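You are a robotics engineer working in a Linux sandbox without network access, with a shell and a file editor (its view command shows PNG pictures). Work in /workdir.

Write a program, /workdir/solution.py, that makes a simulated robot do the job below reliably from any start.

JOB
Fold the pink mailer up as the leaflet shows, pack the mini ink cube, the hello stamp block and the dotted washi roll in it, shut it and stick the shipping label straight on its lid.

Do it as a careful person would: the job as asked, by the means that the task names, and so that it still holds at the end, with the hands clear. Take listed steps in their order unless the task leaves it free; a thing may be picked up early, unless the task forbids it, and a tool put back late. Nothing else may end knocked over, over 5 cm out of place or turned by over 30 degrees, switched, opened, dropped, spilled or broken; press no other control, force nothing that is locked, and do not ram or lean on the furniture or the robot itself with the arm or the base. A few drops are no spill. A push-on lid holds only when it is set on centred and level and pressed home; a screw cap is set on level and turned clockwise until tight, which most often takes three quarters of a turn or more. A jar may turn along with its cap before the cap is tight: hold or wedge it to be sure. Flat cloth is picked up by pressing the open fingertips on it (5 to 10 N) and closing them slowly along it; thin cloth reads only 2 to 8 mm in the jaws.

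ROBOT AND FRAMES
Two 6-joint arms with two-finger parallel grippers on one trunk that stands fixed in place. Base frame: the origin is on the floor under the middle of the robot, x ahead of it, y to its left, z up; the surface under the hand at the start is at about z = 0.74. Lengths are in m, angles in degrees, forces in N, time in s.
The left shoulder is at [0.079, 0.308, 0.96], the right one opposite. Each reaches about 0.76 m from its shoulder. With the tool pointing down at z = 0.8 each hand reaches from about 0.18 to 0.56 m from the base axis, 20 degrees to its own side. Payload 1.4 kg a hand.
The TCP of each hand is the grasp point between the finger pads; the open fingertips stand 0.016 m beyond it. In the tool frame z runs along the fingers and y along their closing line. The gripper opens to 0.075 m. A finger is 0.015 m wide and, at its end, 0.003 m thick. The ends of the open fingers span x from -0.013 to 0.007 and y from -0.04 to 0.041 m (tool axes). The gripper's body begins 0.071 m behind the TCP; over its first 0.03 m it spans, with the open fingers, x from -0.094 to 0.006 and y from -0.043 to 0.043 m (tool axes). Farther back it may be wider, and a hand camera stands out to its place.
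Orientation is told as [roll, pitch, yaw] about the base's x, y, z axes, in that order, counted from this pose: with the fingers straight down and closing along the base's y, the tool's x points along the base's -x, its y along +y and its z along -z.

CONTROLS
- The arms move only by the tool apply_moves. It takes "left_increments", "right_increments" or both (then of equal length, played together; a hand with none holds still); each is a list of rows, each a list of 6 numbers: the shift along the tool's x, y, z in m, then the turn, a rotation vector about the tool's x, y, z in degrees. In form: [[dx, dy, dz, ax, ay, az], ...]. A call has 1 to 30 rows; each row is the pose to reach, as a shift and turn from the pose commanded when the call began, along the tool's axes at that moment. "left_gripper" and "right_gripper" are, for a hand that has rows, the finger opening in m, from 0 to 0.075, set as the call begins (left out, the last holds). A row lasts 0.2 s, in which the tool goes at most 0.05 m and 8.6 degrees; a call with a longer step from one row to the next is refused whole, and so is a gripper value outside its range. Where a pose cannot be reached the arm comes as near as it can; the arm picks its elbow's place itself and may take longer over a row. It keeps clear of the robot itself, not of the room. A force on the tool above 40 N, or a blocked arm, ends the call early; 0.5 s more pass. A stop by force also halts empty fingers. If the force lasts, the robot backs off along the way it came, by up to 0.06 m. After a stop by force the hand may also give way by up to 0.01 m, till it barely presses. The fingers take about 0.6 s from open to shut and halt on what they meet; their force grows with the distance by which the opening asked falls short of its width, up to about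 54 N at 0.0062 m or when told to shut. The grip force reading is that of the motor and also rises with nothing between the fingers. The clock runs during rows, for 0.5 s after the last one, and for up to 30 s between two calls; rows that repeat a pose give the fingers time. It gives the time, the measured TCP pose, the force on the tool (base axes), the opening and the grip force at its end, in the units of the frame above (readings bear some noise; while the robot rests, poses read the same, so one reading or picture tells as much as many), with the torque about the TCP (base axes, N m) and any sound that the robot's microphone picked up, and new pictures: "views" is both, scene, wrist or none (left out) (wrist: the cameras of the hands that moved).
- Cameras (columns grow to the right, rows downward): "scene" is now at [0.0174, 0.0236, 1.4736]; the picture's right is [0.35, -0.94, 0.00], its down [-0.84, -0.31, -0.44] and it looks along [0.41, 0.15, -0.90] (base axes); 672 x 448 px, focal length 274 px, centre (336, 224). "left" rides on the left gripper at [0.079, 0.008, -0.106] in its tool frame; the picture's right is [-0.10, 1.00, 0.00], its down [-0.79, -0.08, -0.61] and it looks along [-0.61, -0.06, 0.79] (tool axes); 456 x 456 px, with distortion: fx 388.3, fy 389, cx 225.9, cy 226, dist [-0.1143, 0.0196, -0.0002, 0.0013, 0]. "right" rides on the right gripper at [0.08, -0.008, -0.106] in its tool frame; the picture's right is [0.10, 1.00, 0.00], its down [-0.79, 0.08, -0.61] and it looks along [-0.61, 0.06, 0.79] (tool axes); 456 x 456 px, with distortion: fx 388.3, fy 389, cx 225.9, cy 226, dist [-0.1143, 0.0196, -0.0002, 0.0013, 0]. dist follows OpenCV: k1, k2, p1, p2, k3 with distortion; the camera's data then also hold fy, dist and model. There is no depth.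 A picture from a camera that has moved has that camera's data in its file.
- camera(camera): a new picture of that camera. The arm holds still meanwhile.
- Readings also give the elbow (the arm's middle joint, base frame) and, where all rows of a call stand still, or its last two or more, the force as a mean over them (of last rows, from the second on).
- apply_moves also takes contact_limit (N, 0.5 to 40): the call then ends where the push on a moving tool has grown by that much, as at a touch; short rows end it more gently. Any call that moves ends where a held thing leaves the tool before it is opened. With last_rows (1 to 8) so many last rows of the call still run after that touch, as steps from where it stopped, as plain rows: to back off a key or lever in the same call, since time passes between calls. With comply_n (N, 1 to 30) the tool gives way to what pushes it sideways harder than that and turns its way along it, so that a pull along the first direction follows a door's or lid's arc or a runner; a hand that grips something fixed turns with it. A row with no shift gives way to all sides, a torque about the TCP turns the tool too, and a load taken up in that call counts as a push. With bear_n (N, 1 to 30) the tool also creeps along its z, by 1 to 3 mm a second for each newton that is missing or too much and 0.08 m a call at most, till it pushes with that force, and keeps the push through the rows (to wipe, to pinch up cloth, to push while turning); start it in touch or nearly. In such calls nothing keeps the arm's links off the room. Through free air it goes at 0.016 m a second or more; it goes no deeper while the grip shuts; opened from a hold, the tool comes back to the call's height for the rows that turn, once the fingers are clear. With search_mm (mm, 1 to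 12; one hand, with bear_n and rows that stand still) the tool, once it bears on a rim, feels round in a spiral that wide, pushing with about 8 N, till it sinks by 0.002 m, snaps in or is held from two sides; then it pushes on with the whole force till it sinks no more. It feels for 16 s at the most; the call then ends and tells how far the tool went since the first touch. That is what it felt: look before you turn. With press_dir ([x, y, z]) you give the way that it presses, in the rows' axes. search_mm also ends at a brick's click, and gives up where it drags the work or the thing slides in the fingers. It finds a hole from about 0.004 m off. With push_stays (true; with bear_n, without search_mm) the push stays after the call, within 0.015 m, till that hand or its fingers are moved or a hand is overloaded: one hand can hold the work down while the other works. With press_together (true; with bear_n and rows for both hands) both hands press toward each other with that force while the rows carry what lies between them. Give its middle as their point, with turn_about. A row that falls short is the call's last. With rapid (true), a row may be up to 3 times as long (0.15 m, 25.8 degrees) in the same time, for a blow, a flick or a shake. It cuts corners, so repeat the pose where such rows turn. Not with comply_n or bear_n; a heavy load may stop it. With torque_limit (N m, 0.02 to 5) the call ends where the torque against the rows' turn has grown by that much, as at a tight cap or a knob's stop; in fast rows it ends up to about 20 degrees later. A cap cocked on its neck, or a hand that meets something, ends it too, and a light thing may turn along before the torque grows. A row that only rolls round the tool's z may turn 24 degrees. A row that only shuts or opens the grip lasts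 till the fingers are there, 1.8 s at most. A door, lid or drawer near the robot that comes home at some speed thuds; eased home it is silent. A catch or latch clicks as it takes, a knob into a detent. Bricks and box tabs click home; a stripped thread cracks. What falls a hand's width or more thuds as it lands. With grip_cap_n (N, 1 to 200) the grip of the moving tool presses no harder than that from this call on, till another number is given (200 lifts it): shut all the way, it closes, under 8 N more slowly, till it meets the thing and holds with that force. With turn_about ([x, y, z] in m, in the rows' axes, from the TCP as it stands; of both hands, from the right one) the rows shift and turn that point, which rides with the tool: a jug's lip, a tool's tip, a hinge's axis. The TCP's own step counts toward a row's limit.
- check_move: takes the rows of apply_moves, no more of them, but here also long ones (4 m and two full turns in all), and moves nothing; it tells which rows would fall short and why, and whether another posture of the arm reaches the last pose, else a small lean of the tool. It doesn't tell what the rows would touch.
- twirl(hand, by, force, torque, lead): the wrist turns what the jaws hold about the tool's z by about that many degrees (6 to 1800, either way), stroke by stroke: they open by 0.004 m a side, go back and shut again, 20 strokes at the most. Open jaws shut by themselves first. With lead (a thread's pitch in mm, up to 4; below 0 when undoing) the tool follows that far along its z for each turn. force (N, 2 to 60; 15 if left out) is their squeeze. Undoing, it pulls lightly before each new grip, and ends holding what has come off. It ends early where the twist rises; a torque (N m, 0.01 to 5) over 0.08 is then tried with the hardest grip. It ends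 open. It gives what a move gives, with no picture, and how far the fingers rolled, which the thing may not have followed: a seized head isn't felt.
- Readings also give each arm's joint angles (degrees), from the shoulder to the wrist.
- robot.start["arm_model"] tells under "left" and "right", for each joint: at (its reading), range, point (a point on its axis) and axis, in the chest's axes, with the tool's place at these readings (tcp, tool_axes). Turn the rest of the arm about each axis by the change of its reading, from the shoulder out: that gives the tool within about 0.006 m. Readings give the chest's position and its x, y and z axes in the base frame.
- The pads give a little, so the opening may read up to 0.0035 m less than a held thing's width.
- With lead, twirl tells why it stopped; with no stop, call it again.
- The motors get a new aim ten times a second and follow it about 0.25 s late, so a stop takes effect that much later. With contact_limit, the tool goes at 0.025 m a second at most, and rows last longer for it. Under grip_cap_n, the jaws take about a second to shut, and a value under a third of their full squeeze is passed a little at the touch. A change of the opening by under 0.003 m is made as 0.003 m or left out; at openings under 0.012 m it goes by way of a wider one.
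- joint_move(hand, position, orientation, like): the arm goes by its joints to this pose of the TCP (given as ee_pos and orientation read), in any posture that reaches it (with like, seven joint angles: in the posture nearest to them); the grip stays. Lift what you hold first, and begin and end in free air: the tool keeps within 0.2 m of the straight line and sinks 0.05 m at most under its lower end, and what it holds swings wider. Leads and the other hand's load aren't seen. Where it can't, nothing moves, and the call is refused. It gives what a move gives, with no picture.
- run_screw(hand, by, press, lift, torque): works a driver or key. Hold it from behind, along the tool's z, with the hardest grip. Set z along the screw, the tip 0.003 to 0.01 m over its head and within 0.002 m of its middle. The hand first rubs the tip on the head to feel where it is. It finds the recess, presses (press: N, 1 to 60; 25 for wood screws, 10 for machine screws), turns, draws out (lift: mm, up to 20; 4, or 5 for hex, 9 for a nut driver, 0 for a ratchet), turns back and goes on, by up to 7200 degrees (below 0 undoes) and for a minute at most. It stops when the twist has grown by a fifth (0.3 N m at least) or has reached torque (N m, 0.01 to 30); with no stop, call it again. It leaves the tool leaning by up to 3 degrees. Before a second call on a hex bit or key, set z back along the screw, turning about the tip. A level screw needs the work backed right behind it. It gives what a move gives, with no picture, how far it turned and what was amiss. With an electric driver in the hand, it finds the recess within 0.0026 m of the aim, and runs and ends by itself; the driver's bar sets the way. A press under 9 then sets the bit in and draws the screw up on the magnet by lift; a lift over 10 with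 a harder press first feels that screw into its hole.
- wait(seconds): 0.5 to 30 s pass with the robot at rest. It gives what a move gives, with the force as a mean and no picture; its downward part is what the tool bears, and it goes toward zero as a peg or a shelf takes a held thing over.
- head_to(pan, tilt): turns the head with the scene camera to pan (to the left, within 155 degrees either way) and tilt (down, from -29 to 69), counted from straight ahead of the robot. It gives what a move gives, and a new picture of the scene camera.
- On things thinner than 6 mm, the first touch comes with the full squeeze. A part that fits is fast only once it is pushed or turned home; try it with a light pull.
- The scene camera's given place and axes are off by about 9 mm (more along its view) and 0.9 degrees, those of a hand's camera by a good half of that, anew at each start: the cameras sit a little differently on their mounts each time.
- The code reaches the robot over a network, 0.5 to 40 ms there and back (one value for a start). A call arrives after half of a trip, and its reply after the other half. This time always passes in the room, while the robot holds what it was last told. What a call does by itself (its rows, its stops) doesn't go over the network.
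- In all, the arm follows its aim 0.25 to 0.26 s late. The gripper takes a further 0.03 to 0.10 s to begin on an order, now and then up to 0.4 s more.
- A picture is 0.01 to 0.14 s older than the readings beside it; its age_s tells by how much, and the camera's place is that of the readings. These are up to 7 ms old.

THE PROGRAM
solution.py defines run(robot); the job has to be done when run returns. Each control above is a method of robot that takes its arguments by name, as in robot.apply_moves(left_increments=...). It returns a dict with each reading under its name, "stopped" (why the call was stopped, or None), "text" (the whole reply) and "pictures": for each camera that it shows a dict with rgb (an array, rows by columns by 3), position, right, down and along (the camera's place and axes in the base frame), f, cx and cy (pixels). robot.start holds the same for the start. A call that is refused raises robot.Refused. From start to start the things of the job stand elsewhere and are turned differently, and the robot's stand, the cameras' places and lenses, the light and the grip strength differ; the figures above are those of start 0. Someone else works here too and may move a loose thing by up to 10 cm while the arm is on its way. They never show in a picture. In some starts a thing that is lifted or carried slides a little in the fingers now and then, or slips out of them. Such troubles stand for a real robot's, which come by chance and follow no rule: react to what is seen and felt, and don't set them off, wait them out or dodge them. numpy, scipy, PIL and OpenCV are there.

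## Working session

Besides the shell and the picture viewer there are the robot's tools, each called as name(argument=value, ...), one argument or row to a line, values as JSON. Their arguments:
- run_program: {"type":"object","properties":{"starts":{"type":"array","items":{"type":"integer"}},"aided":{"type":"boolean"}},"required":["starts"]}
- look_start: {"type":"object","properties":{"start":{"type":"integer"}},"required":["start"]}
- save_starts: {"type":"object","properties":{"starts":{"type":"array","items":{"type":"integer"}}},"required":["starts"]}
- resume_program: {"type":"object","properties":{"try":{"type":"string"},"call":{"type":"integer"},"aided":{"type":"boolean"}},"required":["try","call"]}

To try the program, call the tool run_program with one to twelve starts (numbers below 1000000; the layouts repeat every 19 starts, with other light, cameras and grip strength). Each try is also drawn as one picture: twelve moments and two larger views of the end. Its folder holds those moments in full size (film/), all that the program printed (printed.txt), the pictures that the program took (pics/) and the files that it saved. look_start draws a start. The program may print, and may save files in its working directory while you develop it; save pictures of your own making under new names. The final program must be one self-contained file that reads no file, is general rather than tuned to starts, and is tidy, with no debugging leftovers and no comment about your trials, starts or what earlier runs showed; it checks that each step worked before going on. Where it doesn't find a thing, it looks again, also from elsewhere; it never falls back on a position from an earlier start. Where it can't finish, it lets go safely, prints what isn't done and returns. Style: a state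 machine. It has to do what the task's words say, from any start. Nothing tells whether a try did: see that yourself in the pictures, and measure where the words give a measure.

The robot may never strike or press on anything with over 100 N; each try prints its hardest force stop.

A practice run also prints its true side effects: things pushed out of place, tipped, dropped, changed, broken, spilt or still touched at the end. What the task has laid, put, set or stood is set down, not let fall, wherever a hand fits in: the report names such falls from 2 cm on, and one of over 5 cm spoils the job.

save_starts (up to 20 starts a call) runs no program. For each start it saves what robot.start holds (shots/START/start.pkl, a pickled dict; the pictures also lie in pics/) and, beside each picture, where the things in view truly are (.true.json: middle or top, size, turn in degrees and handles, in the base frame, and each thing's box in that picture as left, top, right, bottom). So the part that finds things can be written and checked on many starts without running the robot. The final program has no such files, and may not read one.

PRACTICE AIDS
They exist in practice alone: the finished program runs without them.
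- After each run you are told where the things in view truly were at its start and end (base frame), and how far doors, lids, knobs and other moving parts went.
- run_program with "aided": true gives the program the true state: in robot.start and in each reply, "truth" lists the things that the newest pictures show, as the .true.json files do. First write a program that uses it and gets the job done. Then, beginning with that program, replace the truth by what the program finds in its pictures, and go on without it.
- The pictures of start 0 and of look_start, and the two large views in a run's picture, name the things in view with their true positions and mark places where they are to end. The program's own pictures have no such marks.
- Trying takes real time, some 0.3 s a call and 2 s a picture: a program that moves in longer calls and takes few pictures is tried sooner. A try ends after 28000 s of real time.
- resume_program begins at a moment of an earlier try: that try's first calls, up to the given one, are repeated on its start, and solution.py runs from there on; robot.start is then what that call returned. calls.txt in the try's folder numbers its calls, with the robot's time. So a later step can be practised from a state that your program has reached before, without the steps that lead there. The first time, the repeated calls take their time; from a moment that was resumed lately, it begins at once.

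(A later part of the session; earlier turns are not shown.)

```bash
cd /workdir && sed -n 330,700p src/60_job.py
```

```text
def at_feeder(label, style, ahead, up):
    return label.pose @ label_grip(vec(*ahead * polar(style[1]), label.height + up) - 21 * EX, *style)


def labelling_hand(room):
    return "left" if room.label.pose[1, 3] > room.tracker.box[1, 3] else "right"


def label_style(room, box):
    """A camera side and a heading with which the label can be both taken and laid, or None."""
    hand = labelling_hand(room)
    far_across = SIDE[hand] * box[1, 3] < -60  # the wrist then has to keep away from the other shoulder
    for heading, side in itertools.product((0, -10, 10, -20) if far_across else (10, 0, 20, 30, -10, -20), (1, -1)):
        style = side * SIDE[hand], heading * side * SIDE[hand]
        poses = [at_feeder(room.label, style, -19, 20), at_feeder(room.label, style, -11, 4),
                 box @ laying(style, 53, 25), box @ laying(style, 10, 4, 20)]
        if room.allows(hand, poses, 10, room.fixed, 6):
            return style
    return None


# ---------------------------------------------------------------------------------------------
# The state machine. Each state does one step, checks it and names the next state.

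BEARINGS = (  # of a hand's camera: its side of the hand, the hand's lean, which way it leans, the camera's distance
    (180, -15, 180, 260), (100, 0, 0, 225), (60, 25, 130, 215), (150, 25, 110, 225),
    (200, 30, 90, 215), (235, 5, 90, 205), (170, -5, 180, 195), (90, 22, 90, 235))


class Job:
    TRIES, VISITS = 6, 24  # how often a state may fail in a row, and how often it may be entered
    PARTS = {"pack": "folding the mailer up", "wing": "packing it", "take_label": "shutting it",
             "done": "sticking the label on"}  # each is complete once that state is reached

    def __init__(self, robot):
        self.robot, self.tracker = robot, Tracker()
        self.body = Body(robot, self.tracker)
        self.room = Room(self.body)
        self.hands = {name: Hand(name, self.room) for name in HANDS}
        self.worker, self.helper = self.hands.values()
        self.state, self.failures, self.history = "survey", 0, []
        self.style = None

    @property
    def mishaps(self):
        return Trouble, ValueError, self.robot.Refused

    def swap_roles(self):
        self.worker, self.helper = self.helper, self.worker

    def varied(self, *choices):
        """The choice for this try."""
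        return choices[self.failures % len(choices)]

    def crease(self, name):
        """Creases that exist twice are meant on the worker's side."""
        name = name.replace("_", " ")
        return name if name in CREASES else f"{self.worker.name} {name}"

    def angle(self, name):
        return self.tracker.angles[self.crease(name)]

    def measure(self, **bent):
        """Looks at the creases just worked, given with their likely angles."""
        self.room.look(bent={self.crease(name): angle for name, angle in bent.items()})

    def confirm(self, least, **bent):
        """Makes sure that the last of these creases stays bent. If it seems not to, it is also looked at from afar."""
        *_, name = bent
        self.measure(**bent)
        if self.angle(name) < least:
            self.worker.stand_by()
            self.measure(**bent)
        require(self.angle(name) >= least, f"the {self.crease(name)} fold does not hold")

    def park(self):
        for hand in self.hands.values():
            hand.park()

    # -- getting ready

    def survey(self):
        room, tracker = self.room, self.tracker
        self.body.note(self.robot.head_to(pan=self.varied(0, -25, 25), tilt=64))
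        room.find_mat()
        self.body.swing(room.parked)
        view = room.find_mat()
        tracker.find_box(view, plan_of(room.mat), 240, 180)
        tracker.loosen(30, 3)
        tracker.update([view])
        require(tracker.agreement() > 0.6, "the mailer is not in sight")
        for thing in (room.label, *room.items):
            if not room.sees(thing, view):
                room.search(thing)
            room.furnish()
        return "calibrate"

    def calibrate(self):
        """Learns the arms' and the cameras' errors by looking at the blank's corners from many sides."""
        room, tracker = self.room, self.tracker
        corners = [(x, s * y, 0) for x, y in ((-100, 85), (-54, 120), (54, 120), (104, 90), (200, 72)) for s in (1, -1)]
        self.park()
        for hand in HANDS:
            handy = vec(330, tracker.box[1, 3] + 100 * SIDE[hand], 0)
            targets = sorted(place(tracker.box, corners), key=lambda corner: norm(corner - handy))
            sights = (room.vantage(hand, place(tracker.box, (x, 0, 0)), *bearing)
                      for x in (20, 75) for bearing in BEARINGS[::-1])
            views = list(itertools.islice(filter(None, sights), 2))
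            for count, (*bearing, distance) in enumerate(BEARINGS, self.failures):
                sights = (room.vantage(hand, target, *bearing, distance + farther)
                          for farther in (0, 50) for target in [targets[count % 3]] + targets)
                views += itertools.islice(filter(None, sights), 1)
            require(len(views) >= 6, f"the {hand} camera cannot get near the mailer")
            tips = find_fingertips(views)
            require(tips is not None, f"the {hand} camera does not show its fingertips")
            tracker.fit_fingertips(views[0], tips)
            tracker.update(views, (60, 40, 25, 12, 7, 4, 3))
            require(tracker.agreement() > 0.63, f"the {hand} camera's pictures do not agree")
            room.park(hand)
        room.look([])
        view = room.find_mat()
        for thing in (room.label, *room.items):
            room.sees(thing, view)
        room.furnish()
        return "make_room"

    def make_room(self):
        """Clears the place for folding. An item that will not be moved is left for the card to push aside."""
        room = self.room
        box = work_place(room, {})
        blocking = sorted((item for item in room.items if in_the_way(item, item.pose[:3, 3], box)),
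                          key=lambda item: -norm(item.pose[:3, 3] - box[:3, 3]))
        if blocking and self.failures < 5:
            item = blocking[self.failures // 2 % len(blocking)]
            room.search(item)
            put_aside(room, item, box, for_folding=True)
            return "make_room"
        if self.worker.name != leading_hand(room):
            self.swap_roles()
        return "square_up"

    def square_up(self):
        for attempt in range(4):
            goal = work_place(self.room, self.tracker.angles, 18 + 6 * attempt + 24 * self.failures)
            if max(apart(goal, self.tracker.box)) < 1:
                return "stand_ear" if "raise_lid" in self.history else "raise_lid"
            self.park()
            drag(self.room, goal)
            self.park()
            self.room.look([])
        raise Trouble("the mailer does not come to lie square")

    # -- folding the tray

    def raise_lid(self):
        hold_floor_middle(self.helper)
        if self.angle("back") < 10:
            pry_lid(self.worker, self.varied(4.7, 4, 5.5, 3.5))
            self.measure(back=17)
        swing_lid(self.worker, 78)
        self.confirm(22, back=33)
        return "square_up"

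    def stand_ear(self):
        hold_floor(self.helper)
        if self.angle("front ear") < 12:
            pry_front_ear(self.worker, self.varied(5, 6, 4.5, 7))
            self.confirm(12, front_ear=30)
        stand_front_ear(self.worker)
        self.confirm(68, front_ear=88)
        return "lift_front"

    def lift_front(self):
        hold_floor(self.helper)
        lift_front_wall(self.worker)
        self.confirm(24, front=38)
        return "stand_back"

    def stand_back(self):
        self.worker.stand_by()
        hold_side_flap(self.helper)
        harder = min(self.failures, 3) if self.angle("back") > 60 else 0
        bend_back_wall_over(self.worker, 149 + harder, 9 + harder)
        self.confirm(80 - self.failures, back=88)
        return "first_back_ear"

    def first_back_ear(self):
        hold_side_flap(self.helper)
        tuck_back_ear(self.worker, 157)
        self.confirm(TUCKED, back=75, back_ear=92)
        if self.angle("back") < 85:
            swing_lid(self.worker, 97)
            self.measure(back=88)
        return "stand_front"

    def stand_front(self):
        hold_side_wall(self.worker)
        raise_front_wall(self.helper)
        self.tracker.expect("front", 89, 1.5)
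        return "side_wall"

    def side_wall(self):
        hand = self.worker
        hold_front_wall(self.helper)
        if hand.angle("top") < 12:
            curl_side_flap(hand, self.varied(5, 6, 4.5, 7))
            self.confirm(12, top=28)
        raise_side_wall(hand)
        hand.expect(SPRUNG_SIDE)
        roll_side_wall(hand)
        click_side_wall(hand)
        if self.body.clicked:
            hand.expect(LOCKED_SIDE)
        self.confirm(80, outer=hand.angle("outer"))
        self.tracker.lock({f"{hand.name} {crease}": angle for crease, angle in LOCKED_SIDE.items()})
        self.tracker.lock({"front": 89.5, "back": 89.5})
        return "seat_wall"

    def seat_wall(self):
        """Presses the tab right into its slot. Once it has clicked, it holds even without that."""
        if self.failures < 3 or not self.body.clicked:
            press_side_wall(self.worker)
        return "pack" if self.helper.angle("outer") > 80 else "change_sides"

    def change_sides(self):
        self.helper.stand_by()
        self.swap_roles()
        return "other_ears"

    def other_ears(self):
        hold_front_wall(self.helper)
        if self.angle("back ear") < TUCKED:
            tuck_back_ear(self.worker, self.varied(147, 150, 153))
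            self.confirm(TUCKED, back_ear=92)
        if self.angle("front ear") < TUCKED:
            tuck_front_ear(self.worker, self.varied(154, 157, 160))
            self.confirm(TUCKED, front_ear=92)
        return "side_wall"

    # -- packing

    def pack(self):
        room = self.room
        self.park()
        view = room.look([])[0]
        for item in room.items:
            if not room.sees(item, view) and not is_packed(item, self.tracker.box):
                room.search(item)
        loose = [item for item in room.items if not is_packed(item, self.tracker.box)]
        if not loose:
            return "wing"
        item, box = loose[0], self.tracker.box
        hand = hand_beside(box, item.pose[:3, 3])
        grasp = packing_grasp(room, hand, item, item.pose, box, room.obstacles(hand, item))
        if not grasp:
            put_aside(room, item, box, for_folding=False)
            return "pack"
        off_grasp = pick(room, hand, item, grasp)
        carry(room, shifted(self.body.goal(hand), 20 * EZ), *way_into_box(box, hand, item)[:2])
        room.look([hand])
        carry(room, *(pose @ off_grasp for pose in way_into_box(self.tracker.box, hand, item)[2:]), speed=50)
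        put_down(room, self.tracker.box[:3, :3] @ (-8, 0, 75))
        item.pose = self.tracker.box @ item.berth
        return "pack"

    # -- shutting

    def wing(self):
        self.worker.stand_by()
        hold_front_wall(self.helper)
        fold_wing(self.worker)
        self.confirm(78, wing=91)
        if self.helper.angle("wing") > 70:
            return "tuck_flap"
        self.swap_roles()
        return "wing"

    def tuck_flap(self):
        hold_front_wall(self.helper)
        fold_tuck_flap(self.worker)
        self.confirm(30, flap=45)
        return "make_elbow_room"

    def make_elbow_room(self):
        """Slides the mailer, while its front wall can still be held, to where the label can be laid on it."""
        away = vec(8, *vec(-4, -3) * SIDE[labelling_hand(self.room)])
        places = [lying(*plan_of(self.tracker.box) + steps * away) for steps in range(-1, 10)]
        fit = list(itertools.islice((box for box in places if label_style(self.room, box)), 3))
        if fit and fit[0] is not places[0]:
            self.worker.park()
            hold_front_wall(self.helper)
            slide_tray(self.helper, fit[-1])
            require(apart(self.tracker.box, fit[-1])[0] < 15, "the mailer did not come along")
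        return "shut"

    def look_at_lid(self):
        self.worker.stand_by()
        self.tracker.expect("flap", 89, 1)
        self.measure(lid=91)
        if self.angle("lid") < FLAP_INSIDE:
            self.tracker.expect("flap", 50, 3)

    def shut(self):
        hand = self.worker
        if self.failures:
            self.look_at_lid()
        hold_wall_top(self.helper)
        if self.angle("lid") > FLAP_INSIDE:
            hand.approach(on_lid(55), 52)
        else:
            if self.angle("lid") > 33:
                open_lid(hand)
                self.measure(lid=20)
            steer_lid(hand, self.varied(1, 2, 2.6, 1.6, 2.2, 2.8))
        press_lid(hand)
        self.look_at_lid()
        require(self.angle("lid") > 86, "the lid does not stay shut")
        self.tracker.lock({"back": 91, "lid": 91, "flap": 89, "left wing": 90, "right wing": 90})
        return "take_label"

    # -- labelling

    def take_label(self):
        room, body, label, name = self.room, self.body, self.room.label, labelling_hand(self.room)
        self.worker, self.helper = self.hands[name], self.hands[OTHER[name]]
        self.worker.let_go()
        self.helper.stand_by()
        self.style = label_style(room, self.tracker.box)
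        require(self.style, "the label is out of reach")
        pose = functools.partial(at_feeder, label, self.style)
        room.travel(name, pose(-37, 62), 30)
        require(room.sees(label, body.view(name)), "the label is not on its feeder")
        body.move(name, pose(-19, 20), pose(-11, 0))
        body.settle(name)
        body.move(name, pose(2, -1), pose(2, 6), speed=20)
        body.move(name, pose(0, 3), gap=16)
        body.move(name, pose(-2, 2), gap=0, grip_cap_n=15)
        body.grip(name, 0)
        body.move(name, pose(1, 15), pose(11, 35), pose(16, 55), pose(11, 80), speed=30)
        body.swing({name: self.tracker.box @ laying(self.style, 53, 50)}, speed=80)
        require(not room.sees(label, body.view("scene")), "the label has stayed on its feeder")
        return "lay_label"

    def lay_label(self):
        body, name, style = self.body, self.worker.name, self.style
        for up in (16, 5):
            self.room.look()
            body.move(name, self.tracker.box @ laying(style, 53, up), speed=40)
            body.settle(name)
        body.move(name, *(self.tracker.box @ laying(style, slope) for slope in (48, 35, 20, 10)), speed=30)
        return "leave_label"

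    def leave_label(self):
        """The label sticks to the lower finger, so it is held down while that is drawn away.
        If the wrist has found no room behind it, the hand steepens as it goes."""
        body, name, steeper = self.body, self.worker.name, self.varied(0, 12, 18)

        def pose(back, up=0):
            return tipped(self.tracker.box @ laying(self.style, 10, up, back, 10), steeper * back / 52 * EY)

        if apart(body.pose(name), pose(52))[0] > 20:
            opened, *way = pose(0), *map(self.worker.off_the_base, (pose(22, -2), pose(52)))
            hold_label(self.helper)
            if body.gap(name) < 5:
                body.move(name, opened, gap=10)
            body.move(name, *way, speed=20)
        require(apart(body.pose(name), pose(52))[0] < 20, "the label does not come off the finger")
        body.arms[name].in_step = False
        return "press_label"
```

```bash
cd /workdir && sed -n 700,1100p src/60_job.py; cat runs/135_start19067/printed.txt; head -12 runs/135_start19067/calls.txt; ls runs/135_start19067 runs/135_start19067/pics | head -40
```

```text
        return "press_label"

    def press_label(self):
        hand = self.worker

        def pose(x, y, up):
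            return stance((LABEL_PLACE + (x, y, up)) * (1, SIDE[hand.name], 1), 180, (18, 90))

        self.helper.stand_by()
        hand.approach(pose(31, 0, 25))
        for x, y in itertools.product(np.linspace(32, -32, 6), (0, 17, -17)):
            hand.stroke([pose(x, y, up) for up in (8, 0, 0, 0, 0, 11)], np.outer((0, -1, -7, -7, 0, 0), EZ))
        hand.by(0, 0, 40)
        return "finish"

    def finish(self):
        self.park()
        view, wanted = self.room.look([])[0], self.tracker.box @ frame(LABEL_PLACE)
        pink = redness(view.colours(0.8))

        def contrast(plans):
            inner, outer = (place(wanted, spread_out(self.room.label.outline(grow, -2), plans)) for grow in (-2.5, 2.5))
            return np.tanh(20 * (view.read(pink, outer) - view.read(pink, inner))).mean(axis=1)

        plan = best_plan(contrast, np.zeros(3), 24, 1.5, 15, 1)
        require(contrast(plan[None])[0] > 0.4, "the label is not on the lid")
        require(norm(plan[:2]) < 14 and abs(plan[2]) < 7, "the label is not straight in its place")
        return "done"

    def done(self):
        print("The mailer is folded, packed, shut and labelled.")

    # -- when a step fails

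    def recover(self):
        """Frees the hands. A front wall that nothing else holds up yet is kept for the next try."""
        if self.room.load:
            put_back(self.room)
        if self.state not in ("lay_label", "leave_label"):
            self.worker.back_off()
        if self.state in ("raise_lid", "stand_back"):
            self.worker.stand_by()
            self.measure(back=self.angle("back"))
        if self.state == "side_wall" and self.helper.holds == "pinch":
            pinch_wall(self.helper)
        else:
            self.helper.back_off()

    def give_up(self):
        for action in (self.recover, self.worker.back_off, self.helper.back_off, self.park):
            with contextlib.suppress(*self.mishaps):
                action()
        print("Not done:", ", ".join(part for state, part in self.PARTS.items() if state not in self.history))

    def step(self):
        self.history.append(self.state)
        try:
            require(self.history.count(self.state) <= self.VISITS, "this is getting nowhere")
            if self.failures:
                self.recover()
            self.state, self.failures = getattr(self, self.state)(), 0
            self.room.keep_from_base(0)
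        except self.mishaps as trouble:
            print(f"{self.state}: {trouble}")
            self.room.keep_from_base(self.room.shyness + 7 * ("robot's body" in str(trouble)))
            self.failures += 1
            if self.failures == self.TRIES:
                self.state, self.failures = "give_up", 0


def run(robot):
    job = Job(robot)
    while job.state:
        job.step()
survey: a move was cut short (stopped in row 18 (left hand): the arm was blocked; the commanded pose is now the measured one)
pack: a move was cut short (right hand out of reach: row 1 (row 1: the arm would meet the robot's body; short by 0.006 m and 1.0 degrees))
The mailer is folded, packed, shut and labelled.
1 1.5 s head_to
2 1.6 s camera
3 4.0 s joint_move
4 4.7 s joint_move
5 8.8 s apply_moves
6 9.5 s apply_moves
7 10.3 s apply_moves
8 11.6 s head_to
9 11.6 s camera
10 14.0 s joint_move
11 14.7 s joint_move
12 16.2 s apply_moves
runs/135_start19067:
calls.txt
film
film.png
pics
printed.txt
solution.py

runs/135_start19067/pics:
000_left.json
000_left.png
000_right.json
000_right.png
000_scene.json
000_scene.png
001_scene.json
001_scene.png
002_scene.json
002_scene.png
009_scene.json
009_scene.png
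010_scene.json
010_scene.png
014_scene.json
014_scene.png
020_left.json
020_left.png
022_left.json
022_left.png
025_left.json
025_left.png
027_left.json
027_left.png
030_left.json
030_left.png
032_left.json
032_left.png
035_left.json
035_left.png
037_left.json
```

```bash
cd /workdir && cat src/35_things.py | sed -n 1,120p; cat dev/first.py; cat dev/fm.py; cat dev/ends.py
```

```text
# ---------------------------------------------------------------------------------------------
# The other things, and finding them

MAT = vec(210, 400)  # half its depth and width


def spread_out(points, plans):
    """The points of a thing for each (x, y, yaw) of it."""
    flat = np.outer(np.exp(1j * np.radians(plans[:, 2])), points[:, 0] + 1j * points[:, 1])
    heights = np.broadcast_to(points[:, 2], flat.shape)
    return np.stack([flat.real + plans[:, :1], flat.imag + plans[:, 1:2], heights], axis=-1)


def best_plan(score, guess, reach, shift, twist, angle):
    """The best (x, y, yaw) within reach and twist of a guess, in steps of shift and angle."""
    shifts = np.arange(-np.ceil(reach / shift), np.ceil(reach / shift) + 1) * shift
    plans = guess + lattice(shifts, shifts, np.arange(-np.ceil(twist / angle), np.ceil(twist / angle) + 1) * angle)
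    return plans[np.concatenate([score(part) for part in np.array_split(plans, len(plans) // 1000 + 1)]).argmax()]


def border(half, grow, height, count=12):
    """Points round a rectangle, each moved outward by grow."""
    run = np.linspace(-0.85, 0.85, count)
    return np.vstack([lattice(run * half[0], vec(1, -1) * (half[1] + grow), [height]),
                      lattice(vec(1, -1) * (half[0] + grow), run * half[1], [height])])


def find_mat(view, image):
    """The mat's pose, x away from the robot, from the evidence of green in a picture.
    It is first placed by its area, which holds good when much of its rim is hidden, and then by that rim."""
    ground = lattice(range(0, 800, 10), range(-700, 700, 10), [0])
    green = ground[view.read(image, ground) > 0.5]
    require(len(green) > 400, "the mat is not in sight")
    area = lattice(*(np.linspace(12 - half, half - 12, int(half / 12)) for half in MAT), [0])
    lenient = cv2.blur(np.maximum(image, -0.15), (5, 5))
    guess = best_plan(lambda plans: view.read(lenient, spread_out(area, plans)).sum(axis=1),
                      vec(*np.median(green, axis=0)), 275, 25, 80, 5)
    reach, twist = 48, 8
    for shift, angle in ((12, 2), (6, 1), (1.5, 0.3)):
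        inner, outer = (np.vstack([border(MAT, sign * k * shift, 0, 20) for k in (1, 2)]) for sign in (-1, 1))
        guess = best_plan(lambda plans: np.minimum(view.read(image, spread_out(inner, plans)),
                                                   -view.read(image, spread_out(outer, plans))).sum(axis=1),
                          guess, reach, shift, twist, angle)
        reach, twist = shift, angle
    return lying(*guess)


class Thing:
    """A thing with a flat top, whose tint reaches down its sides by skirt. Its pose lies under its middle,
    x along its length."""

    def __init__(self, name, tint, size, symmetry, skirt=0, ground=("green", "pink")):
        self.name, self.tint, self.symmetry, self.skirt, self.ground = name, tint, symmetry, skirt, ground
        self.half, self.height = vec(*size[:2]) / 2, size[2]
        self.radius = self.half[0] if symmetry < 90 else norm(self.half)
        self.pose = None

    def outline(self, grow, height):
        if self.symmetry >= 90:
            return border(self.half, grow, height)
        angles = np.arange(0, 360, 7.5)
        return np.c_[(self.radius + grow) * cos(angles), (self.radius + grow) * sin(angles), np.full(48, height)]

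    def points(self):
        return place(self.pose, np.vstack([self.outline(grow, self.height - drop)[::2]
                                           for grow, drop in ((1, 0), (1, 10), (-10, 0))]))

    def spots(self, view, hidden, mat, level):
        """Roughly where on the mat the picture shows a patch of the thing's colour and size, if anywhere."""
        xs, ys = (np.arange(-half - 10, half + 10, 2.0) for half in MAT)
        points = place(mat, lattice(xs, ys, [level + self.height])).reshape(len(xs), len(ys), 3)
        tinted = view.read(view.tinted(self.tint) * (1 - hidden), points)
        near, wide = (cv2.GaussianBlur(tinted, (0, 0), blur, borderType=cv2.BORDER_CONSTANT)
                      for blur in (self.half[1] / 3, self.half[1]))
        ground, shown = (cv2.blur(view.read(image * (1.0 - hidden), points), (60, 60))
                         for image in (sum(map(view.tinted, self.ground)), 1.0))
        share = (near - wide) * np.clip(ground / (0.3 * shown + 0.01), 0, 1) ** 2
        moved = 0 if self.pose is None else norm(points[..., :2] - self.pose[:2, 3])
        best = (share / (1 + moved / 200)).argmax()
        return [points.reshape(-1, 3)[best]] if share.flat[best] > (0.25 if self.tint == "white" else 0.1) else []

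    def find(self, view, hidden, mat, level=0.0):
        """Fits the outline of the thing's top to a picture. Tells whether it is there."""
        fits = [self.fit(view, hidden, vec(*spot[:2], level + self.height), plan_of(mat)[2])
                for spot in self.spots(view, hidden, mat, level)]
        score, plan = max(fits, key=lambda fit: fit[0], default=(0, None))
        if score:
            self.pose = lying(*plan, level)
        return score > 0

    def fit(self, view, hidden, spot, yaw):
        """The best (x, y, yaw) for the outline near a spot, after its score. That is 0 if too little of it shows."""
        channels = cv2.split(np.sqrt(view.colours(0.8)))
        eye, tinted, shown = view.pose[:3, 3], view.tinted(self.tint), 1.0 - hidden
        pixel = norm(spot - eye) / view.focal[0]

        def contrast(plans, width):
            """The step in light across the outline of the top, and that in tint across the outline of the whole."""
            inner, outer = (spread_out(self.outline(sign * width, spot[2]), plans) for sign in (-1, 1))
            light = np.sqrt(sum((view.read(image, inner) - view.read(image, outer)) ** 2 for image in channels))
            drop = (((outer - inner) * (inner - eye)).sum(axis=-1, keepdims=True) < 0) * self.skirt * EZ
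            wider = (outer - inner) * 0.75 / width
            tint = view.read(tinted, inner - wider - drop) - view.read(tinted, outer + wider - drop)
            return np.array([np.tanh(light / 5), 0.5 * tint]) * view.read(shown, inner) * view.read(shown, outer)

        plan, reach, twist = vec(*spot[:2], yaw), self.radius * 0.6, self.symmetry / 2
        for shift, angle in ((2.0, 5.0), (0.6, 1.5), (0.2, 0.4)):
            plan = best_plan(lambda plans: contrast(plans, max(shift, pixel)).sum(axis=(0, 2)),
                             plan, reach, shift, twist, angle)
            reach, twist = shift, angle
        edges = contrast(plan[None], 1.5 * max(1.0, pixel))
        return edges.mean() * ((edges[0] > 0.2).mean() > 0.6), plan


class Item(Thing):
    """A thing to pack, with its place in the mailer and the hand's lean that gets it there past the lid."""

    def __init__(self, *looks, berth, lean):
        super().__init__(*looks)
        self.berth, self.lean = frame((*berth, CARD)), lean
import lib,glob,json,pickle,builtins
from lib import *
from lay import LAY
class Stub:
    Refused=KeyError
    def __init__(s,start,f):
        s.start=start; s.p=dict(json.load(open(f+'.json')),rgb=cv2.imread(f+'.png')[...,::-1])
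    def camera(s,camera): return {'pictures':{'scene':s.p}}
def first(d):
    n=int(d.split('start')[1]); k=n if glob.glob(f'/workdir/shots/{n}') else n%19
    job=Job(Stub(pickle.load(open(f'/workdir/shots/{k}/start.pkl','rb')),d+'/pics/002_scene')); v=job.room.find_mat(); return job,v
def true_mat(n):
    L=LAY[n%19]; return lying(*L['green project mat']) if 'green project mat' in L else lying(*L['shipping label'])@frame((-17,315,0))
if __name__=='__main__':
  for d in ('/workdir/runs/132_start19010','/workdir/runs/130_start276'):
    job,v=first(d); r=job.room; P=dict(r.parked); builtins.print(d[-6:],plan_of(r.mat).round(1),{h:p[:3,3] for h,p in P.items()})
    r.mat=lying(251,-269,-45); r.furnish(); builtins.print(' true parked',{h:p[:3,3] for h,p in r.parked.items()})
    for h in HANDS:
        qs=np.linspace(job.body.arms[h].goal,job.body.joints_for(h,P[h])[0],10)
        builtins.print('  ',h,job.body.pose(h)[:3,3].round(),[round(clearance(h,Chain(h,q),75,r.fixed)) for q in qs])
from first import *
import lib_prev,os,sys,time
def given(f):
    p=json.load(open(f)); return frame(to_world(p['position']),np.array([p[k] for k in('right','down','along')]).T)
seen=set(); E=[]
for d in sorted(glob.glob('/workdir/runs/1[0-9][0-9]_start*'))[::-1]:
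    n=int(d.split('start')[1].split('_')[0]); f=d+'/pics/002_scene'
    if n in seen or n%2!=int(sys.argv[1]) or not os.path.exists(f+'.png') or not os.path.exists(d+'/pics/000_left.json'): continue
    seen.add(n); J={h:solve_arm(h,given(f'{d}/pics/000_{h}.json')@inverse(CAMERA_MOUNT[h]))[0] for h in HANDS}
    v=View('scene',dict(json.load(open(f+'.json')),rgb=cv2.imread(f+'.png')[...,::-1]),J,dict.fromkeys(HANDS,0),dict.fromkeys(HANDS,75)); v.balance(MAT_COLOUR)
    tr=Tracker(); tr.aim(v); im=tr.evidence(v,'green'); t0=time.time()
    e=[plan_of(inverse(true_mat(n))@fn(v,im)) for fn in (find_mat,lib_prev.find_mat)]; E.append(e)
    if norm(e[0][:2])>46 or abs(e[0][2])>3.5 or n%19==10: builtins.print(n,n%19,*[x.round() for x in e],'%.1fs'%(time.time()-t0),flush=True)
builtins.print(len(E),np.abs(E).max(axis=0).round(1).tolist(),np.std(E,axis=0).round(1).tolist())
"""ends.py RUN : per start, the best late view of the packed tray and the last view -> tmp/m.png"""
import sys,glob,cv2,numpy as np
tiles=[]
for d in sorted(glob.glob('/workdir/runs/%03d_start%s'%(int(sys.argv[1]),(sys.argv[2:]+['*'])[0]))):
    fs=sorted(glob.glob(d+'/pics/*_scene.png'),key=lambda f:int(f.split('/')[-1].split('_')[0]))
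    last=cv2.imread(fs[-1]); b,g,r=last.astype(float).transpose(2,0,1)
    m=cv2.blur(((r>1.25*g)&(b>0.8*g)&(r>70)).astype(np.float32),(41,41)); m[:,:250]=m[:,420:]=m[:120]=m[300:]=0; y,x=np.unravel_index(m.argmax(),m.shape)
    crop=lambda im:im[max(y-50,0):max(y-50,0)+90,x-40:x+65]
    def score(f):
        h,s,v=cv2.cvtColor(crop(cv2.imread(f))[25:80,12:88],cv2.COLOR_BGR2HSV).astype(float).transpose(2,0,1)
        return min(((h>115)&(h<150)&(s>50)).sum(),25)*10-(v<45).sum()/20+min(((h>10)&(h<25)&(s>70)).sum(),60)*3
    f=max(fs[-34:],key=score)
    t=np.hstack([cv2.resize(crop(im),None,fx=2.5,fy=2.5,interpolation=cv2.INTER_CUBIC) for im in (cv2.imread(f),last)])
    cv2.putText(t,d.split('start')[1],(4,18),0,.6,(0,255,255),2); tiles.append(t)
while len(tiles)%3: tiles.append(tiles[0]*0)
cv2.imwrite('/workdir/tmp/m.png',np.vstack([np.hstack(tiles[i:i+3]) for i in range(0,len(tiles),3)]))
```

View /workdir/runs/135_start19067/pics/002_scene.png

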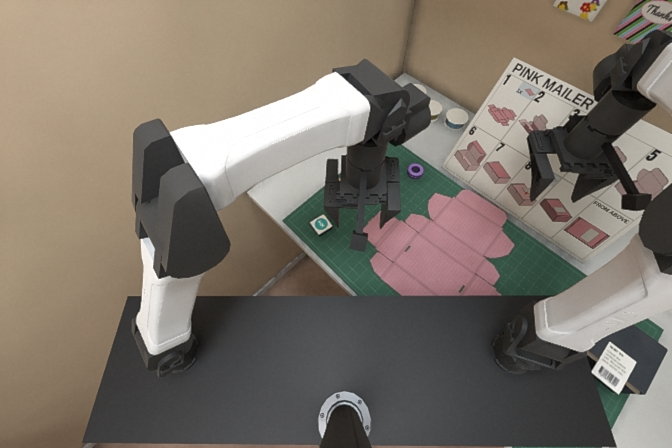

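save_starts(
  starts=[19067,19010],
)

```text
shots/19067: start.pkl, pics/000_scene.true.json, pics/000_right.true.json, pics/000_left.true.json
shots/19010: start.pkl, pics/000_scene.true.json, pics/000_right.true.json, pics/000_left.true.json
```

```bash
cd /workdir && dev/py dev/build.py lib && cd dev && cat > f2.py <<'E'
from first import *
for d in ('/workdir/runs/135_start19067','/workdir/runs/132_start19010','/workdir/runs/135_start19029','/workdir/runs/135_start19048'):
    job,v=first(d); r=job.room; P=dict(r.parked); builtins.print(d[-6:],plan_of(r.mat).round(1),{h:p[:3,3] for h,p in P.items()})
    for h in HANDS:
        qs=np.linspace(job.body.arms[h].goal,job.body.joints_for(h,P[h])[0],10)
        builtins.print('  est',h,job.body.pose(h)[:3,3].round(),[round(clearance(h,Chain(h,q),75,r.fixed)) for q in qs])
    r.mat=lying(251,-269,-45); r.furnish(); builtins.print(' true parked',{h:p[:3,3] for h,p in r.parked.items()})
    for h in HANDS:
        qs=np.linspace(job.body.arms[h].goal,job.body.joints_for(h,P[h])[0],10)
        builtins.print('  true',h,job.body.pose(h)[:3,3].round(),job.body.arms[h].goal.round(),job.body.joints_for(h,P[h])[0].round(),[round(clearance(h,Chain(h,q),75,r.fixed)) for q in qs])
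E
./py f2.py; cat ../runs/135_start19067/pics/009_scene.json; dev/py 2>/dev/null; cd ..; dev/py dev/build.py final; cmp solution.py old/final_135.py
```

```text
t19067 [ 348.5 -203.5  -44.3] {'left': array([270., 420., 200.]), 'right': array([ 270., -450.,  200.])}
  est left [270. -30. 202.] [30, 30, 30, 30, 30, 30, 30, 30, 30, 30]
  est right [ 324. -402.  202.] [30, 30, 30, 30, 30, 30, 30, 30, 30, 30]
 true parked {'left': array([270., 270., 200.]), 'right': array([ 270., -450.,  200.])}
  true left [270. -30. 202.] [52. 33. 65. 82. 90. 52.] [-25.   3. 106.  72.  90. -25.] [30, 30, 30, 30, 30, 15, -13, -29, -22, -18]
  true right [ 324. -402.  202.] [-18.  12.  95.  73.  90. -19.] [-30.   6. 102.  72.  91. -30.] [30, 30, 30, 30, 30, 30, 30, 30, 30, 30]
t19010 [ 252.  -256.5  -45.3] {'left': array([270., 285., 200.]), 'right': array([ 270., -450.,  200.])}
  est left [266. -52. 202.] [30, 30, 30, 30, 30, 30, 30, 30, 30, 30]
  est right [ 347. -357.  202.] [30, 30, 30, 30, 30, 30, 30, 30, 30, 30]
 true parked {'left': array([270., 270., 200.]), 'right': array([ 270., -450.,  200.])}
  true left [266. -52. 202.] [54. 38. 57. 85. 89. 54.] [  3.  -3. 111.  72.  90.   3.] [30, 30, 30, 30, 30, 30, 30, 30, 30, 30]
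  true right [ 347. -357.  202.] [-10.  14.  92.  73.  90. -11.] [-30.   6. 102.  72.  91. -30.] [30, 30, 30, 30, 30, 30, 30, 30, 30, 30]
t19029 [ 244.5 -263.   -44.1] {'left': array([270., 270., 200.]), 'right': array([ 270., -450.,  200.])}
  est left [274.   2. 201.] [30, 30, 30, 30, 30, 30, 30, 30, 30, 30]
  est right [ 310. -466.  201.] [30, 30, 30, 30, 30, 30, 30, 30, 30, 30]
 true parked {'left': array([270., 270., 200.]), 'right': array([ 270., -450.,  200.])}
  true left [274.   2. 201.] [49. 27. 74. 79. 90. 49.] [  7.  -3. 111.  72.  90.   7.] [30, 30, 30, 30, 30, 30, 30, 30, 30, 30]
  true right [ 310. -466.  201.] [-29.  14.  92.  73.  90. -29.] [-30.   6. 102.  72.  91. -30.] [30, 30, 30, 30, 30, 30, 30, 30, 30, 30]
t19048 [ 261.  -256.5  -45.3] {'left': array([270., 300., 200.]), 'right': array([ 270., -450.,  200.])}
  est left [274.   2. 201.] [30, 30, 30, 30, 30, 30, 30, 30, 30, 30]
  est right [ 310. -466.  201.] [30, 30, 30, 30, 30, 30, 30, 30, 30, 30]
 true parked {'left': array([270., 270., 200.]), 'right': array([ 270., -450.,  200.])}
  true left [274.   2. 201.] [49. 27. 74. 79. 90. 49.] [ -0.  -3. 112.  72.  90.  -0.] [30, 30, 30, 30, 30, 30, 30, 30, 30, 22]
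  true right [ 310. -466.  201.] [-29.  14.  92.  73.  90. -29.] [-30.   6. 102.  72.  91. -30.] [30, 30, 30, 30, 30, 30, 30, 30, 30, 30]
{"position": [0.0153, -0.0286, 1.4736], "right": [-0.422, -0.9066, 0.0], "down": [-0.8142, 0.3791, -0.4398], "along": [0.3987, -0.1856, -0.8981], "f": 301.6, "cx": 336.0, "cy": 224.0, "age_s": 0.037}
```

```bash
cd /workdir/dev && cat > f3.py <<'E'
from first import *
job,v=first('/workdir/runs/135_start19067'); im=job.tracker.evidence(v,'green')
out=cv2.cvtColor(((im+1)*127).astype(np.uint8),cv2.COLOR_GRAY2BGR)
for pose,c in ((job.room.mat,(0,0,255)),(lying(251,-269,-45),(0,255,0))):
    pts=place(pose,[(-210,-400,0),(210,-400,0),(210,400,0),(-210,400,0)])
    cv2.polylines(out,[np.int32(v.pixels(pts))],True,c,1)
cv2.imwrite('/workdir/tmp/m.png',cv2.resize(out,None,fx=1.5,fy=1.5))
E
grep -n "def " ../src/30_vision.py ../src/40_tracker.py; ./py f3.py; sed -n 1,140p ../src/30_vision.py
```

```text
../src/30_vision.py:16:def drum(a, b, radius):
../src/30_vision.py:23:def hand_lumps(hand, pose, gap):
../src/30_vision.py:33:def arm_drums(hand, chain):
../src/30_vision.py:44:def arm_lumps(hand, chain, gap):
../src/30_vision.py:48:def skin(lumps, step):
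../src/30_vision.py:61:def hand_shape(hand, gap):
../src/30_vision.py:68:def clearance(hand, chain, gap, points):
../src/30_vision.py:93:def has_tint(colours, name):
../src/30_vision.py:103:    def __init__(self, name, picture, joints, swings, gaps):
../src/30_vision.py:112:    def project(self, points):
../src/30_vision.py:121:    def rays(self, pixels):
../src/30_vision.py:126:    def inside(self, pixels, margin=0):
../src/30_vision.py:129:    def balance(self, greens):
../src/30_vision.py:135:    def colours(self, blur):
../src/30_vision.py:140:    def tinted(self, name):
../src/30_vision.py:151:    def read(self, image, points):
../src/30_vision.py:156:    def mask_of(self, lumps, grow):
../src/30_vision.py:165:def sample(image, pixels, order=1):
../src/30_vision.py:169:def redness(colours):
../src/30_vision.py:174:def find_fingertips(views):
../src/40_tracker.py:14:    def __init__(self, view, panel, local, normal, target, found, expected):
../src/40_tracker.py:24:    def __init__(self):
../src/40_tracker.py:35:    def box(self):
../src/40_tracker.py:40:    def angles(self):
../src/40_tracker.py:43:    def panels(self):
../src/40_tracker.py:46:    def errors(self, hand):
../src/40_tracker.py:49:    def chain(self, hand, view):
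../src/40_tracker.py:53:    def aim(self, view):
../src/40_tracker.py:57:        def turns(index, axes, points):
../src/40_tracker.py:75:    def robot_mask(self, view):
../src/40_tracker.py:81:    def reset(self, index, value, spread):
../src/40_tracker.py:86:    def put_box(self, x, y, yaw, shift, twist):
../src/40_tracker.py:89:    def loosen(self, shift, twist):
../src/40_tracker.py:94:    def lock(self, angles):
../src/40_tracker.py:99:    def expect(self, crease, angle=None, spread=10.0):
../src/40_tracker.py:105:    def evidence(self, view, tint="pink"):
../src/40_tracker.py:110:    def misfit(self, view):
../src/40_tracker.py:115:    def find_box(self, view, guess, reach, twist):
../src/40_tracker.py:120:        def on_pink(plans):
../src/40_tracker.py:123:        def covered(plan):
../src/40_tracker.py:132:    def find_angle(self, views, crease):
../src/40_tracker.py:155:    def find_edges(self, view, images, reach):
../src/40_tracker.py:195:    def rows_for(self, view, points, normal, target):
../src/40_tracker.py:203:    def edge_rows(self, edges):
../src/40_tracker.py:215:    def update(self, views, reaches=(20, 12, 7, 4, 3)):
../src/40_tracker.py:241:    def fit_fingertips(self, view, pixels):
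../src/40_tracker.py:253:    def agreement(self):
# ---------------------------------------------------------------------------------------------
# The robot's own shape, as convex lumps

CAMERA_MOUNT = {
    "left": frame((78.92, 7.38, -121.79), turn((-28.412, -31.349, 91.751))),
    "right": frame((80.97, -7.25, -122.88), turn((-30.532, -27.698, 81.105))),
}
FINGER_LUMPS = (  # x, z and thickness
    ((6, 0, 1.8), (-6, 0, 1.8), (7, -25, 6), (-30, -25, 7)),
    ((7, -25, 6), (-30, -25, 7), (8, -62, 21), (-55, -50, 18), (8, -80, 21), (-55, -80, 24)),
    ((-55, -50, 18), (-55, -80, 24), (-92, -66, 29), (-92, -80, 29)),
)
BASE_PLATE = ((-75, 152), (-425, 425), (55, 146))


def drum(a, b, radius):
    u = unit(cross(b - a, vec(0.37, 0.59, 0.71)))
    angles = np.arange(0, 360, 36)
    ring = radius * (np.outer(cos(angles), u) + np.outer(sin(angles), cross(unit(b - a), u)))
    return np.vstack([a + ring, b + ring])


def hand_lumps(hand, pose, gap):
    eye = CAMERA_MOUNT[hand][:3, 3] + (2, 0, -8)
    lumps = [[(x, s * (gap / 2 + y), z) for x, z, thick in lump for y in (0, thick)]
             for lump in FINGER_LUMPS for s in (1, -1)]
    lumps += [lattice((-94, 8), (-gap / 2 - 29, gap / 2 + 29), (-74, -88)), lattice((-94, 8), (-44, 44), (-76, -102)),
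              drum(vec(-44, 0, -100), vec(-44, 0, -215), 31), lattice((-92, -70), (-16, 16), (-100, -122)),
              eye + lattice((-15, 15), (-12, 12), (-15, 15)), drum(eye, vec(-20, 0, -130), 5)]
    return [place(pose, lump) for lump in lumps]


def arm_drums(hand, chain):
    """Ends and radius of the arm's motors and tubes."""
    p, across = chain.points, chain.axes[2]
    outward = SIDE[hand] * chain.axes[4]
    knuckle = p[2] + 60 * turn(-(90 - FOREARM_BEND) * across) @ chain.ways[2]
    return [(p[4] + 30 * outward, p[4] + 102 * outward, 33), (p[3] + 10 * outward, p[4] + 10 * outward, 42),
            (p[3] - 45 * across, p[3] + 45 * across, 36), (knuckle, p[3], 40),
            (knuckle - 52 * across, knuckle + 52 * across, 42), (p[2] - 52 * across, p[2] + 52 * across, 42),
            (p[1], p[2], 42)]


def arm_lumps(hand, chain, gap):
    return hand_lumps(hand, chain.pose, gap) + [drum(*part) for part in arm_drums(hand, chain)]


def skin(lumps, step):
    """Points spread over the faces of convex lumps."""
    clouds = []
    for lump in lumps:
        count = int(norm(np.ptp(lump, axis=0)) / step) + 1
        shares = lattice(range(count + 1), range(count + 1)) / count
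        shares = np.c_[shares, 1 - shares.sum(axis=1)]
        clouds.append((shares[shares[:, 2] > -1e-9] @ lump[ConvexHull(lump).simplices]).reshape(-1, 3))
    points = np.vstack(clouds)
    return points[np.unique((points / (0.7 * step)).round(), axis=0, return_index=True)[1]]


@functools.cache
def hand_shape(hand, gap):
    """The planes that bound the hand's lumps, where each lump's planes begin, and the lumps' corners."""
    lumps = hand_lumps(hand, np.eye(4), gap)
    planes = [np.unique(ConvexHull(lump).equations.round(5), axis=0) for lump in lumps]
    return np.vstack(planes), np.cumsum([0] + [len(part) for part in planes[:-1]]), np.vstack(lumps)


def clearance(hand, chain, gap, points):
    """About how far the hand and the forearm are from the nearest of the points, up to 30 mm."""
    planes, firsts, _ = hand_shape(hand, round(gap))
    points = points[norm(points - chain.points[4]) < 260]
    local = place(inverse(chain.pose), points)
    local = local[(np.abs(local - (0, 0, -105)) < (130, 100, 140)).all(axis=1)]
    gaps = np.maximum.reduceat(local @ planes[:, :3].T + planes[:, 3], firsts, axis=1)
    least = gaps.min(initial=30)
    for a, b, radius in arm_drums(hand, chain)[:4]:
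        along = (points - a) @ unit(b - a)
        beside = norm(points - a - np.outer(along, unit(b - a))) - radius
        least = np.maximum(np.maximum(-along, along - norm(b - a)), beside).min(initial=least)
    return least


# ---------------------------------------------------------------------------------------------
# Pictures

TINTS = {  # hue, how far it may be off, least saturation
    "green": (141, 31, 0.18), "pink": (352, 20, 0.12), "teal": (177, 13, 0.38), "tan": (42, 17, 0.16),
    "purple": (274, 26, 0.18),
}
MAT_COLOUR = vec(0.67, 1, 0.825)


def has_tint(colours, name):
    hue, richness, value = cv2.split(cv2.cvtColor(colours, cv2.COLOR_RGB2HSV))
    middle, spread, least = TINTS[name]
    return (np.abs(wrap(hue - middle)) < spread) & (richness > least) & (value > 35)


class View:
    """One picture, its lens, and the robot's state when it was taken."""
    cast = np.float32([1, 1, 1])

    def __init__(self, name, picture, joints, swings, gaps):
        self.name, self.rgb = name, np.asarray(picture["rgb"])
        self.joints, self.swings, self.gaps = joints, swings, gaps
        self.focal = vec(picture["f"], picture.get("fy", picture["f"]))
        self.centre = vec(picture["cx"], picture["cy"])
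        self.dist = np.asarray(picture.get("dist", np.zeros(5)), float)
        self.given = frame(to_world(picture["position"]), np.array([picture[k] for k in ("right", "down", "along")]).T)
        self.pose = self.given

    def project(self, points):
        """Pixels of world points; those behind or far beside the camera land well outside the picture."""
        local = (np.asarray(points, float) - self.pose[:3, 3]) @ self.pose[:3, :3]
        flat = local[..., :2] / np.maximum(local[..., 2:], 1.0)
        k1, k2, p1, p2, _ = self.dist
        r2 = np.minimum((flat ** 2).sum(axis=-1, keepdims=True), 2.0)
        skew = 2 * np.clip(flat @ vec(p2, p1), -0.01, 0.01)[..., None]
        return self.centre + self.focal * (flat * (1 + k1 * r2 + k2 * r2 ** 2 + skew) + r2 * vec(p2, p1))

    def rays(self, pixels):
        flat = ((np.asarray(pixels, float) - self.centre) / self.focal).reshape(-1, 1, 2)
        flat = cv2.undistortPoints(flat, np.eye(3), self.dist)[:, 0]
        return np.c_[flat, np.ones(len(flat))] @ self.pose[:3, :3].T

    def inside(self, pixels, margin=0):
        return ((pixels >= margin) & (pixels < vec(*self.rgb.shape[1::-1]) - 1 - margin)).all(axis=-1)

    def balance(self, greens):
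        """Tells the camera's colour cast from the sum of all the mat that it has shown. Returns the new sum."""
        greens = greens + self.rgb[self.tinted("green") > 0].sum(axis=0)
        self.cast = np.float32(greens / greens[1] / MAT_COLOUR)
        return greens

    def colours(self, blur):
        """The picture without its cast. A channel at the top of its range is taken to be brighter still."""
        overexposed = np.float32(self.rgb > 250)
        return cv2.GaussianBlur(self.rgb * (1 + 0.15 * overexposed) / self.cast, (0, 0), blur)

    def tinted(self, name):Traceback (most recent call last):
  File "/workdir/dev/f3.py", line 6, in <module>
    cv2.polylines(out,[np.int32(v.pixels(pts))],True,c,1)
                                ^^^^^^^^
AttributeError: 'View' object has no attribute 'pixels'
```

```bash
cd /workdir/dev && sed -i 's/v.pixels/v.project/' f3.py && ./py f3.py; sed -n 140,172p ../src/30_vision.py; sed -n 72,132p ../src/40_tracker.py
```

```text
    def tinted(self, name):
        """1 where the picture shows the named colour, else 0."""
        colours = self.colours(0.7)
        if name in TINTS:
            return np.float32(has_tint(colours, name))
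        mat, value = has_tint(colours, "green"), colours.max(axis=2)
        value /= np.median(value[mat]) if mat.sum() > 1000 else 112
        raw = cv2.GaussianBlur(np.float32(self.rgb), (0, 0), 0.7)
        richness = np.minimum(*(cv2.cvtColor(image, cv2.COLOR_RGB2HSV)[..., 1] for image in (raw, raw / self.cast)))
        return np.float32((richness < 0.12) & (value > 1.3) if name == "white" else (value < 1) & ~mat)

    def read(self, image, points):
        """An image's values at world points; 0 outside the picture."""
        pixels = self.project(points)
        return sample(image, pixels) * self.inside(pixels)

    def mask_of(self, lumps, grow):
        mask = np.zeros(self.rgb.shape[:2], np.uint8)
        for lump in lumps:
            ahead = (lump - self.pose[:3, 3]) @ self.pose[:3, 2] > 15
            if ahead.sum() >= 3:
                cv2.fillConvexPoly(mask, cv2.convexHull(self.project(lump[ahead]).round().astype(np.int32)), 1)
        return cv2.dilate(mask, np.ones((2 * grow + 1, 2 * grow + 1), np.uint8))


def sample(image, pixels, order=1):
    return map_coordinates(image, [pixels[..., 1], pixels[..., 0]], order=order, mode="nearest")


def redness(colours):
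    """Above zero on the pink card, near zero on grey things, below zero on the green mat."""
    return (colours[..., 0] - colours[..., 1]) / (colours[..., 0] + colours[..., 1] + 20)

        turns(at + 3, mount[:3, :3].T, view.pose[:3, 3])
        return spin, slide

    def robot_mask(self, view):
        lumps = [lump for hand in HANDS for lump in arm_lumps(hand, self.chain(hand, view), view.gaps[hand])]
        return view.mask_of(lumps + [lattice(*BASE_PLATE) - 12 * EX], 2 if view.name == "scene" else 5)

    # -- what may have changed

    def reset(self, index, value, spread):
        self.state[index] = value
        self.cover[index, :] = self.cover[:, index] = 0
        self.cover[index, index] = np.square(spread)

    def put_box(self, x, y, yaw, shift, twist):
        self.reset(BOX_AT + np.arange(6), (x, y, 0, 0, 0, yaw), (shift, shift, 0.01, 0.01, 0.01, twist))

    def loosen(self, shift, twist):
        index = np.arange(BOX_AT, len(self.state))
        bends = [0 if crease in self.locked else 3 if abs(angle) > 5 else 0.5 for crease, angle in self.angles.items()]
        self.cover[index, index] += np.square([shift, shift, 0, 0, 0, twist, *bends])

    def lock(self, angles):
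        self.locked |= set(angles)
        for crease, angle in angles.items():
            self.expect(crease, angle, 0.6)

    def expect(self, crease, angle=None, spread=10.0):
        index = CREASE_AT + CREASES.index(crease)
        self.reset(index, self.state[index] if angle is None else angle, spread)

    # -- what the pictures add

    def evidence(self, view, tint="pink"):
        """1 where the picture shows the colour, else 0 where the robot may be in the way, else -1."""
        tinted = view.tinted(tint)
        return tinted - (1 - tinted) * (1 - self.robot_mask(view))

    def misfit(self, view):
        """The share of the mailer in sight that the picture does not show where it is believed to be."""
        seen = view.read(cv2.dilate(self.evidence(view), np.ones((3, 3))), card_points(self.panels()))
        return (seen < -0.5).sum() / max((np.abs(seen) > 0.5).sum(), 1)

    def find_box(self, view, guess, reach, twist):
        """Searches widely for where the mailer, folded as it is, covers the most pink."""
        points, image = card_points(folded(np.eye(4), self.angles))[::7], np.minimum(self.evidence(view), 0.5)
        soft = cv2.GaussianBlur(image, (0, 0), 3)

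        def on_pink(plans):
            return view.read(soft, spread_out(points, plans)).sum(axis=1)

        def covered(plan):
            return (image * view.mask_of(outlines(folded(lying(*plan), self.angles)), 0)).sum()

        guess = max((best_plan(on_pink, guess + (0, 0, yaw), reach, 16, 0, 1) for yaw in range(-twist, twist + 1, 10)),
                    key=covered)
        for shift, angle in ((16, 8), (10, 5), (5, 3), (2, 1.2)):
            guess = best_plan(lambda plans: list(map(covered, plans)), guess, 2 * shift, shift, angle, angle)
        self.put_box(*guess, 5, 3)

    def find_angle(self, views, crease):
```

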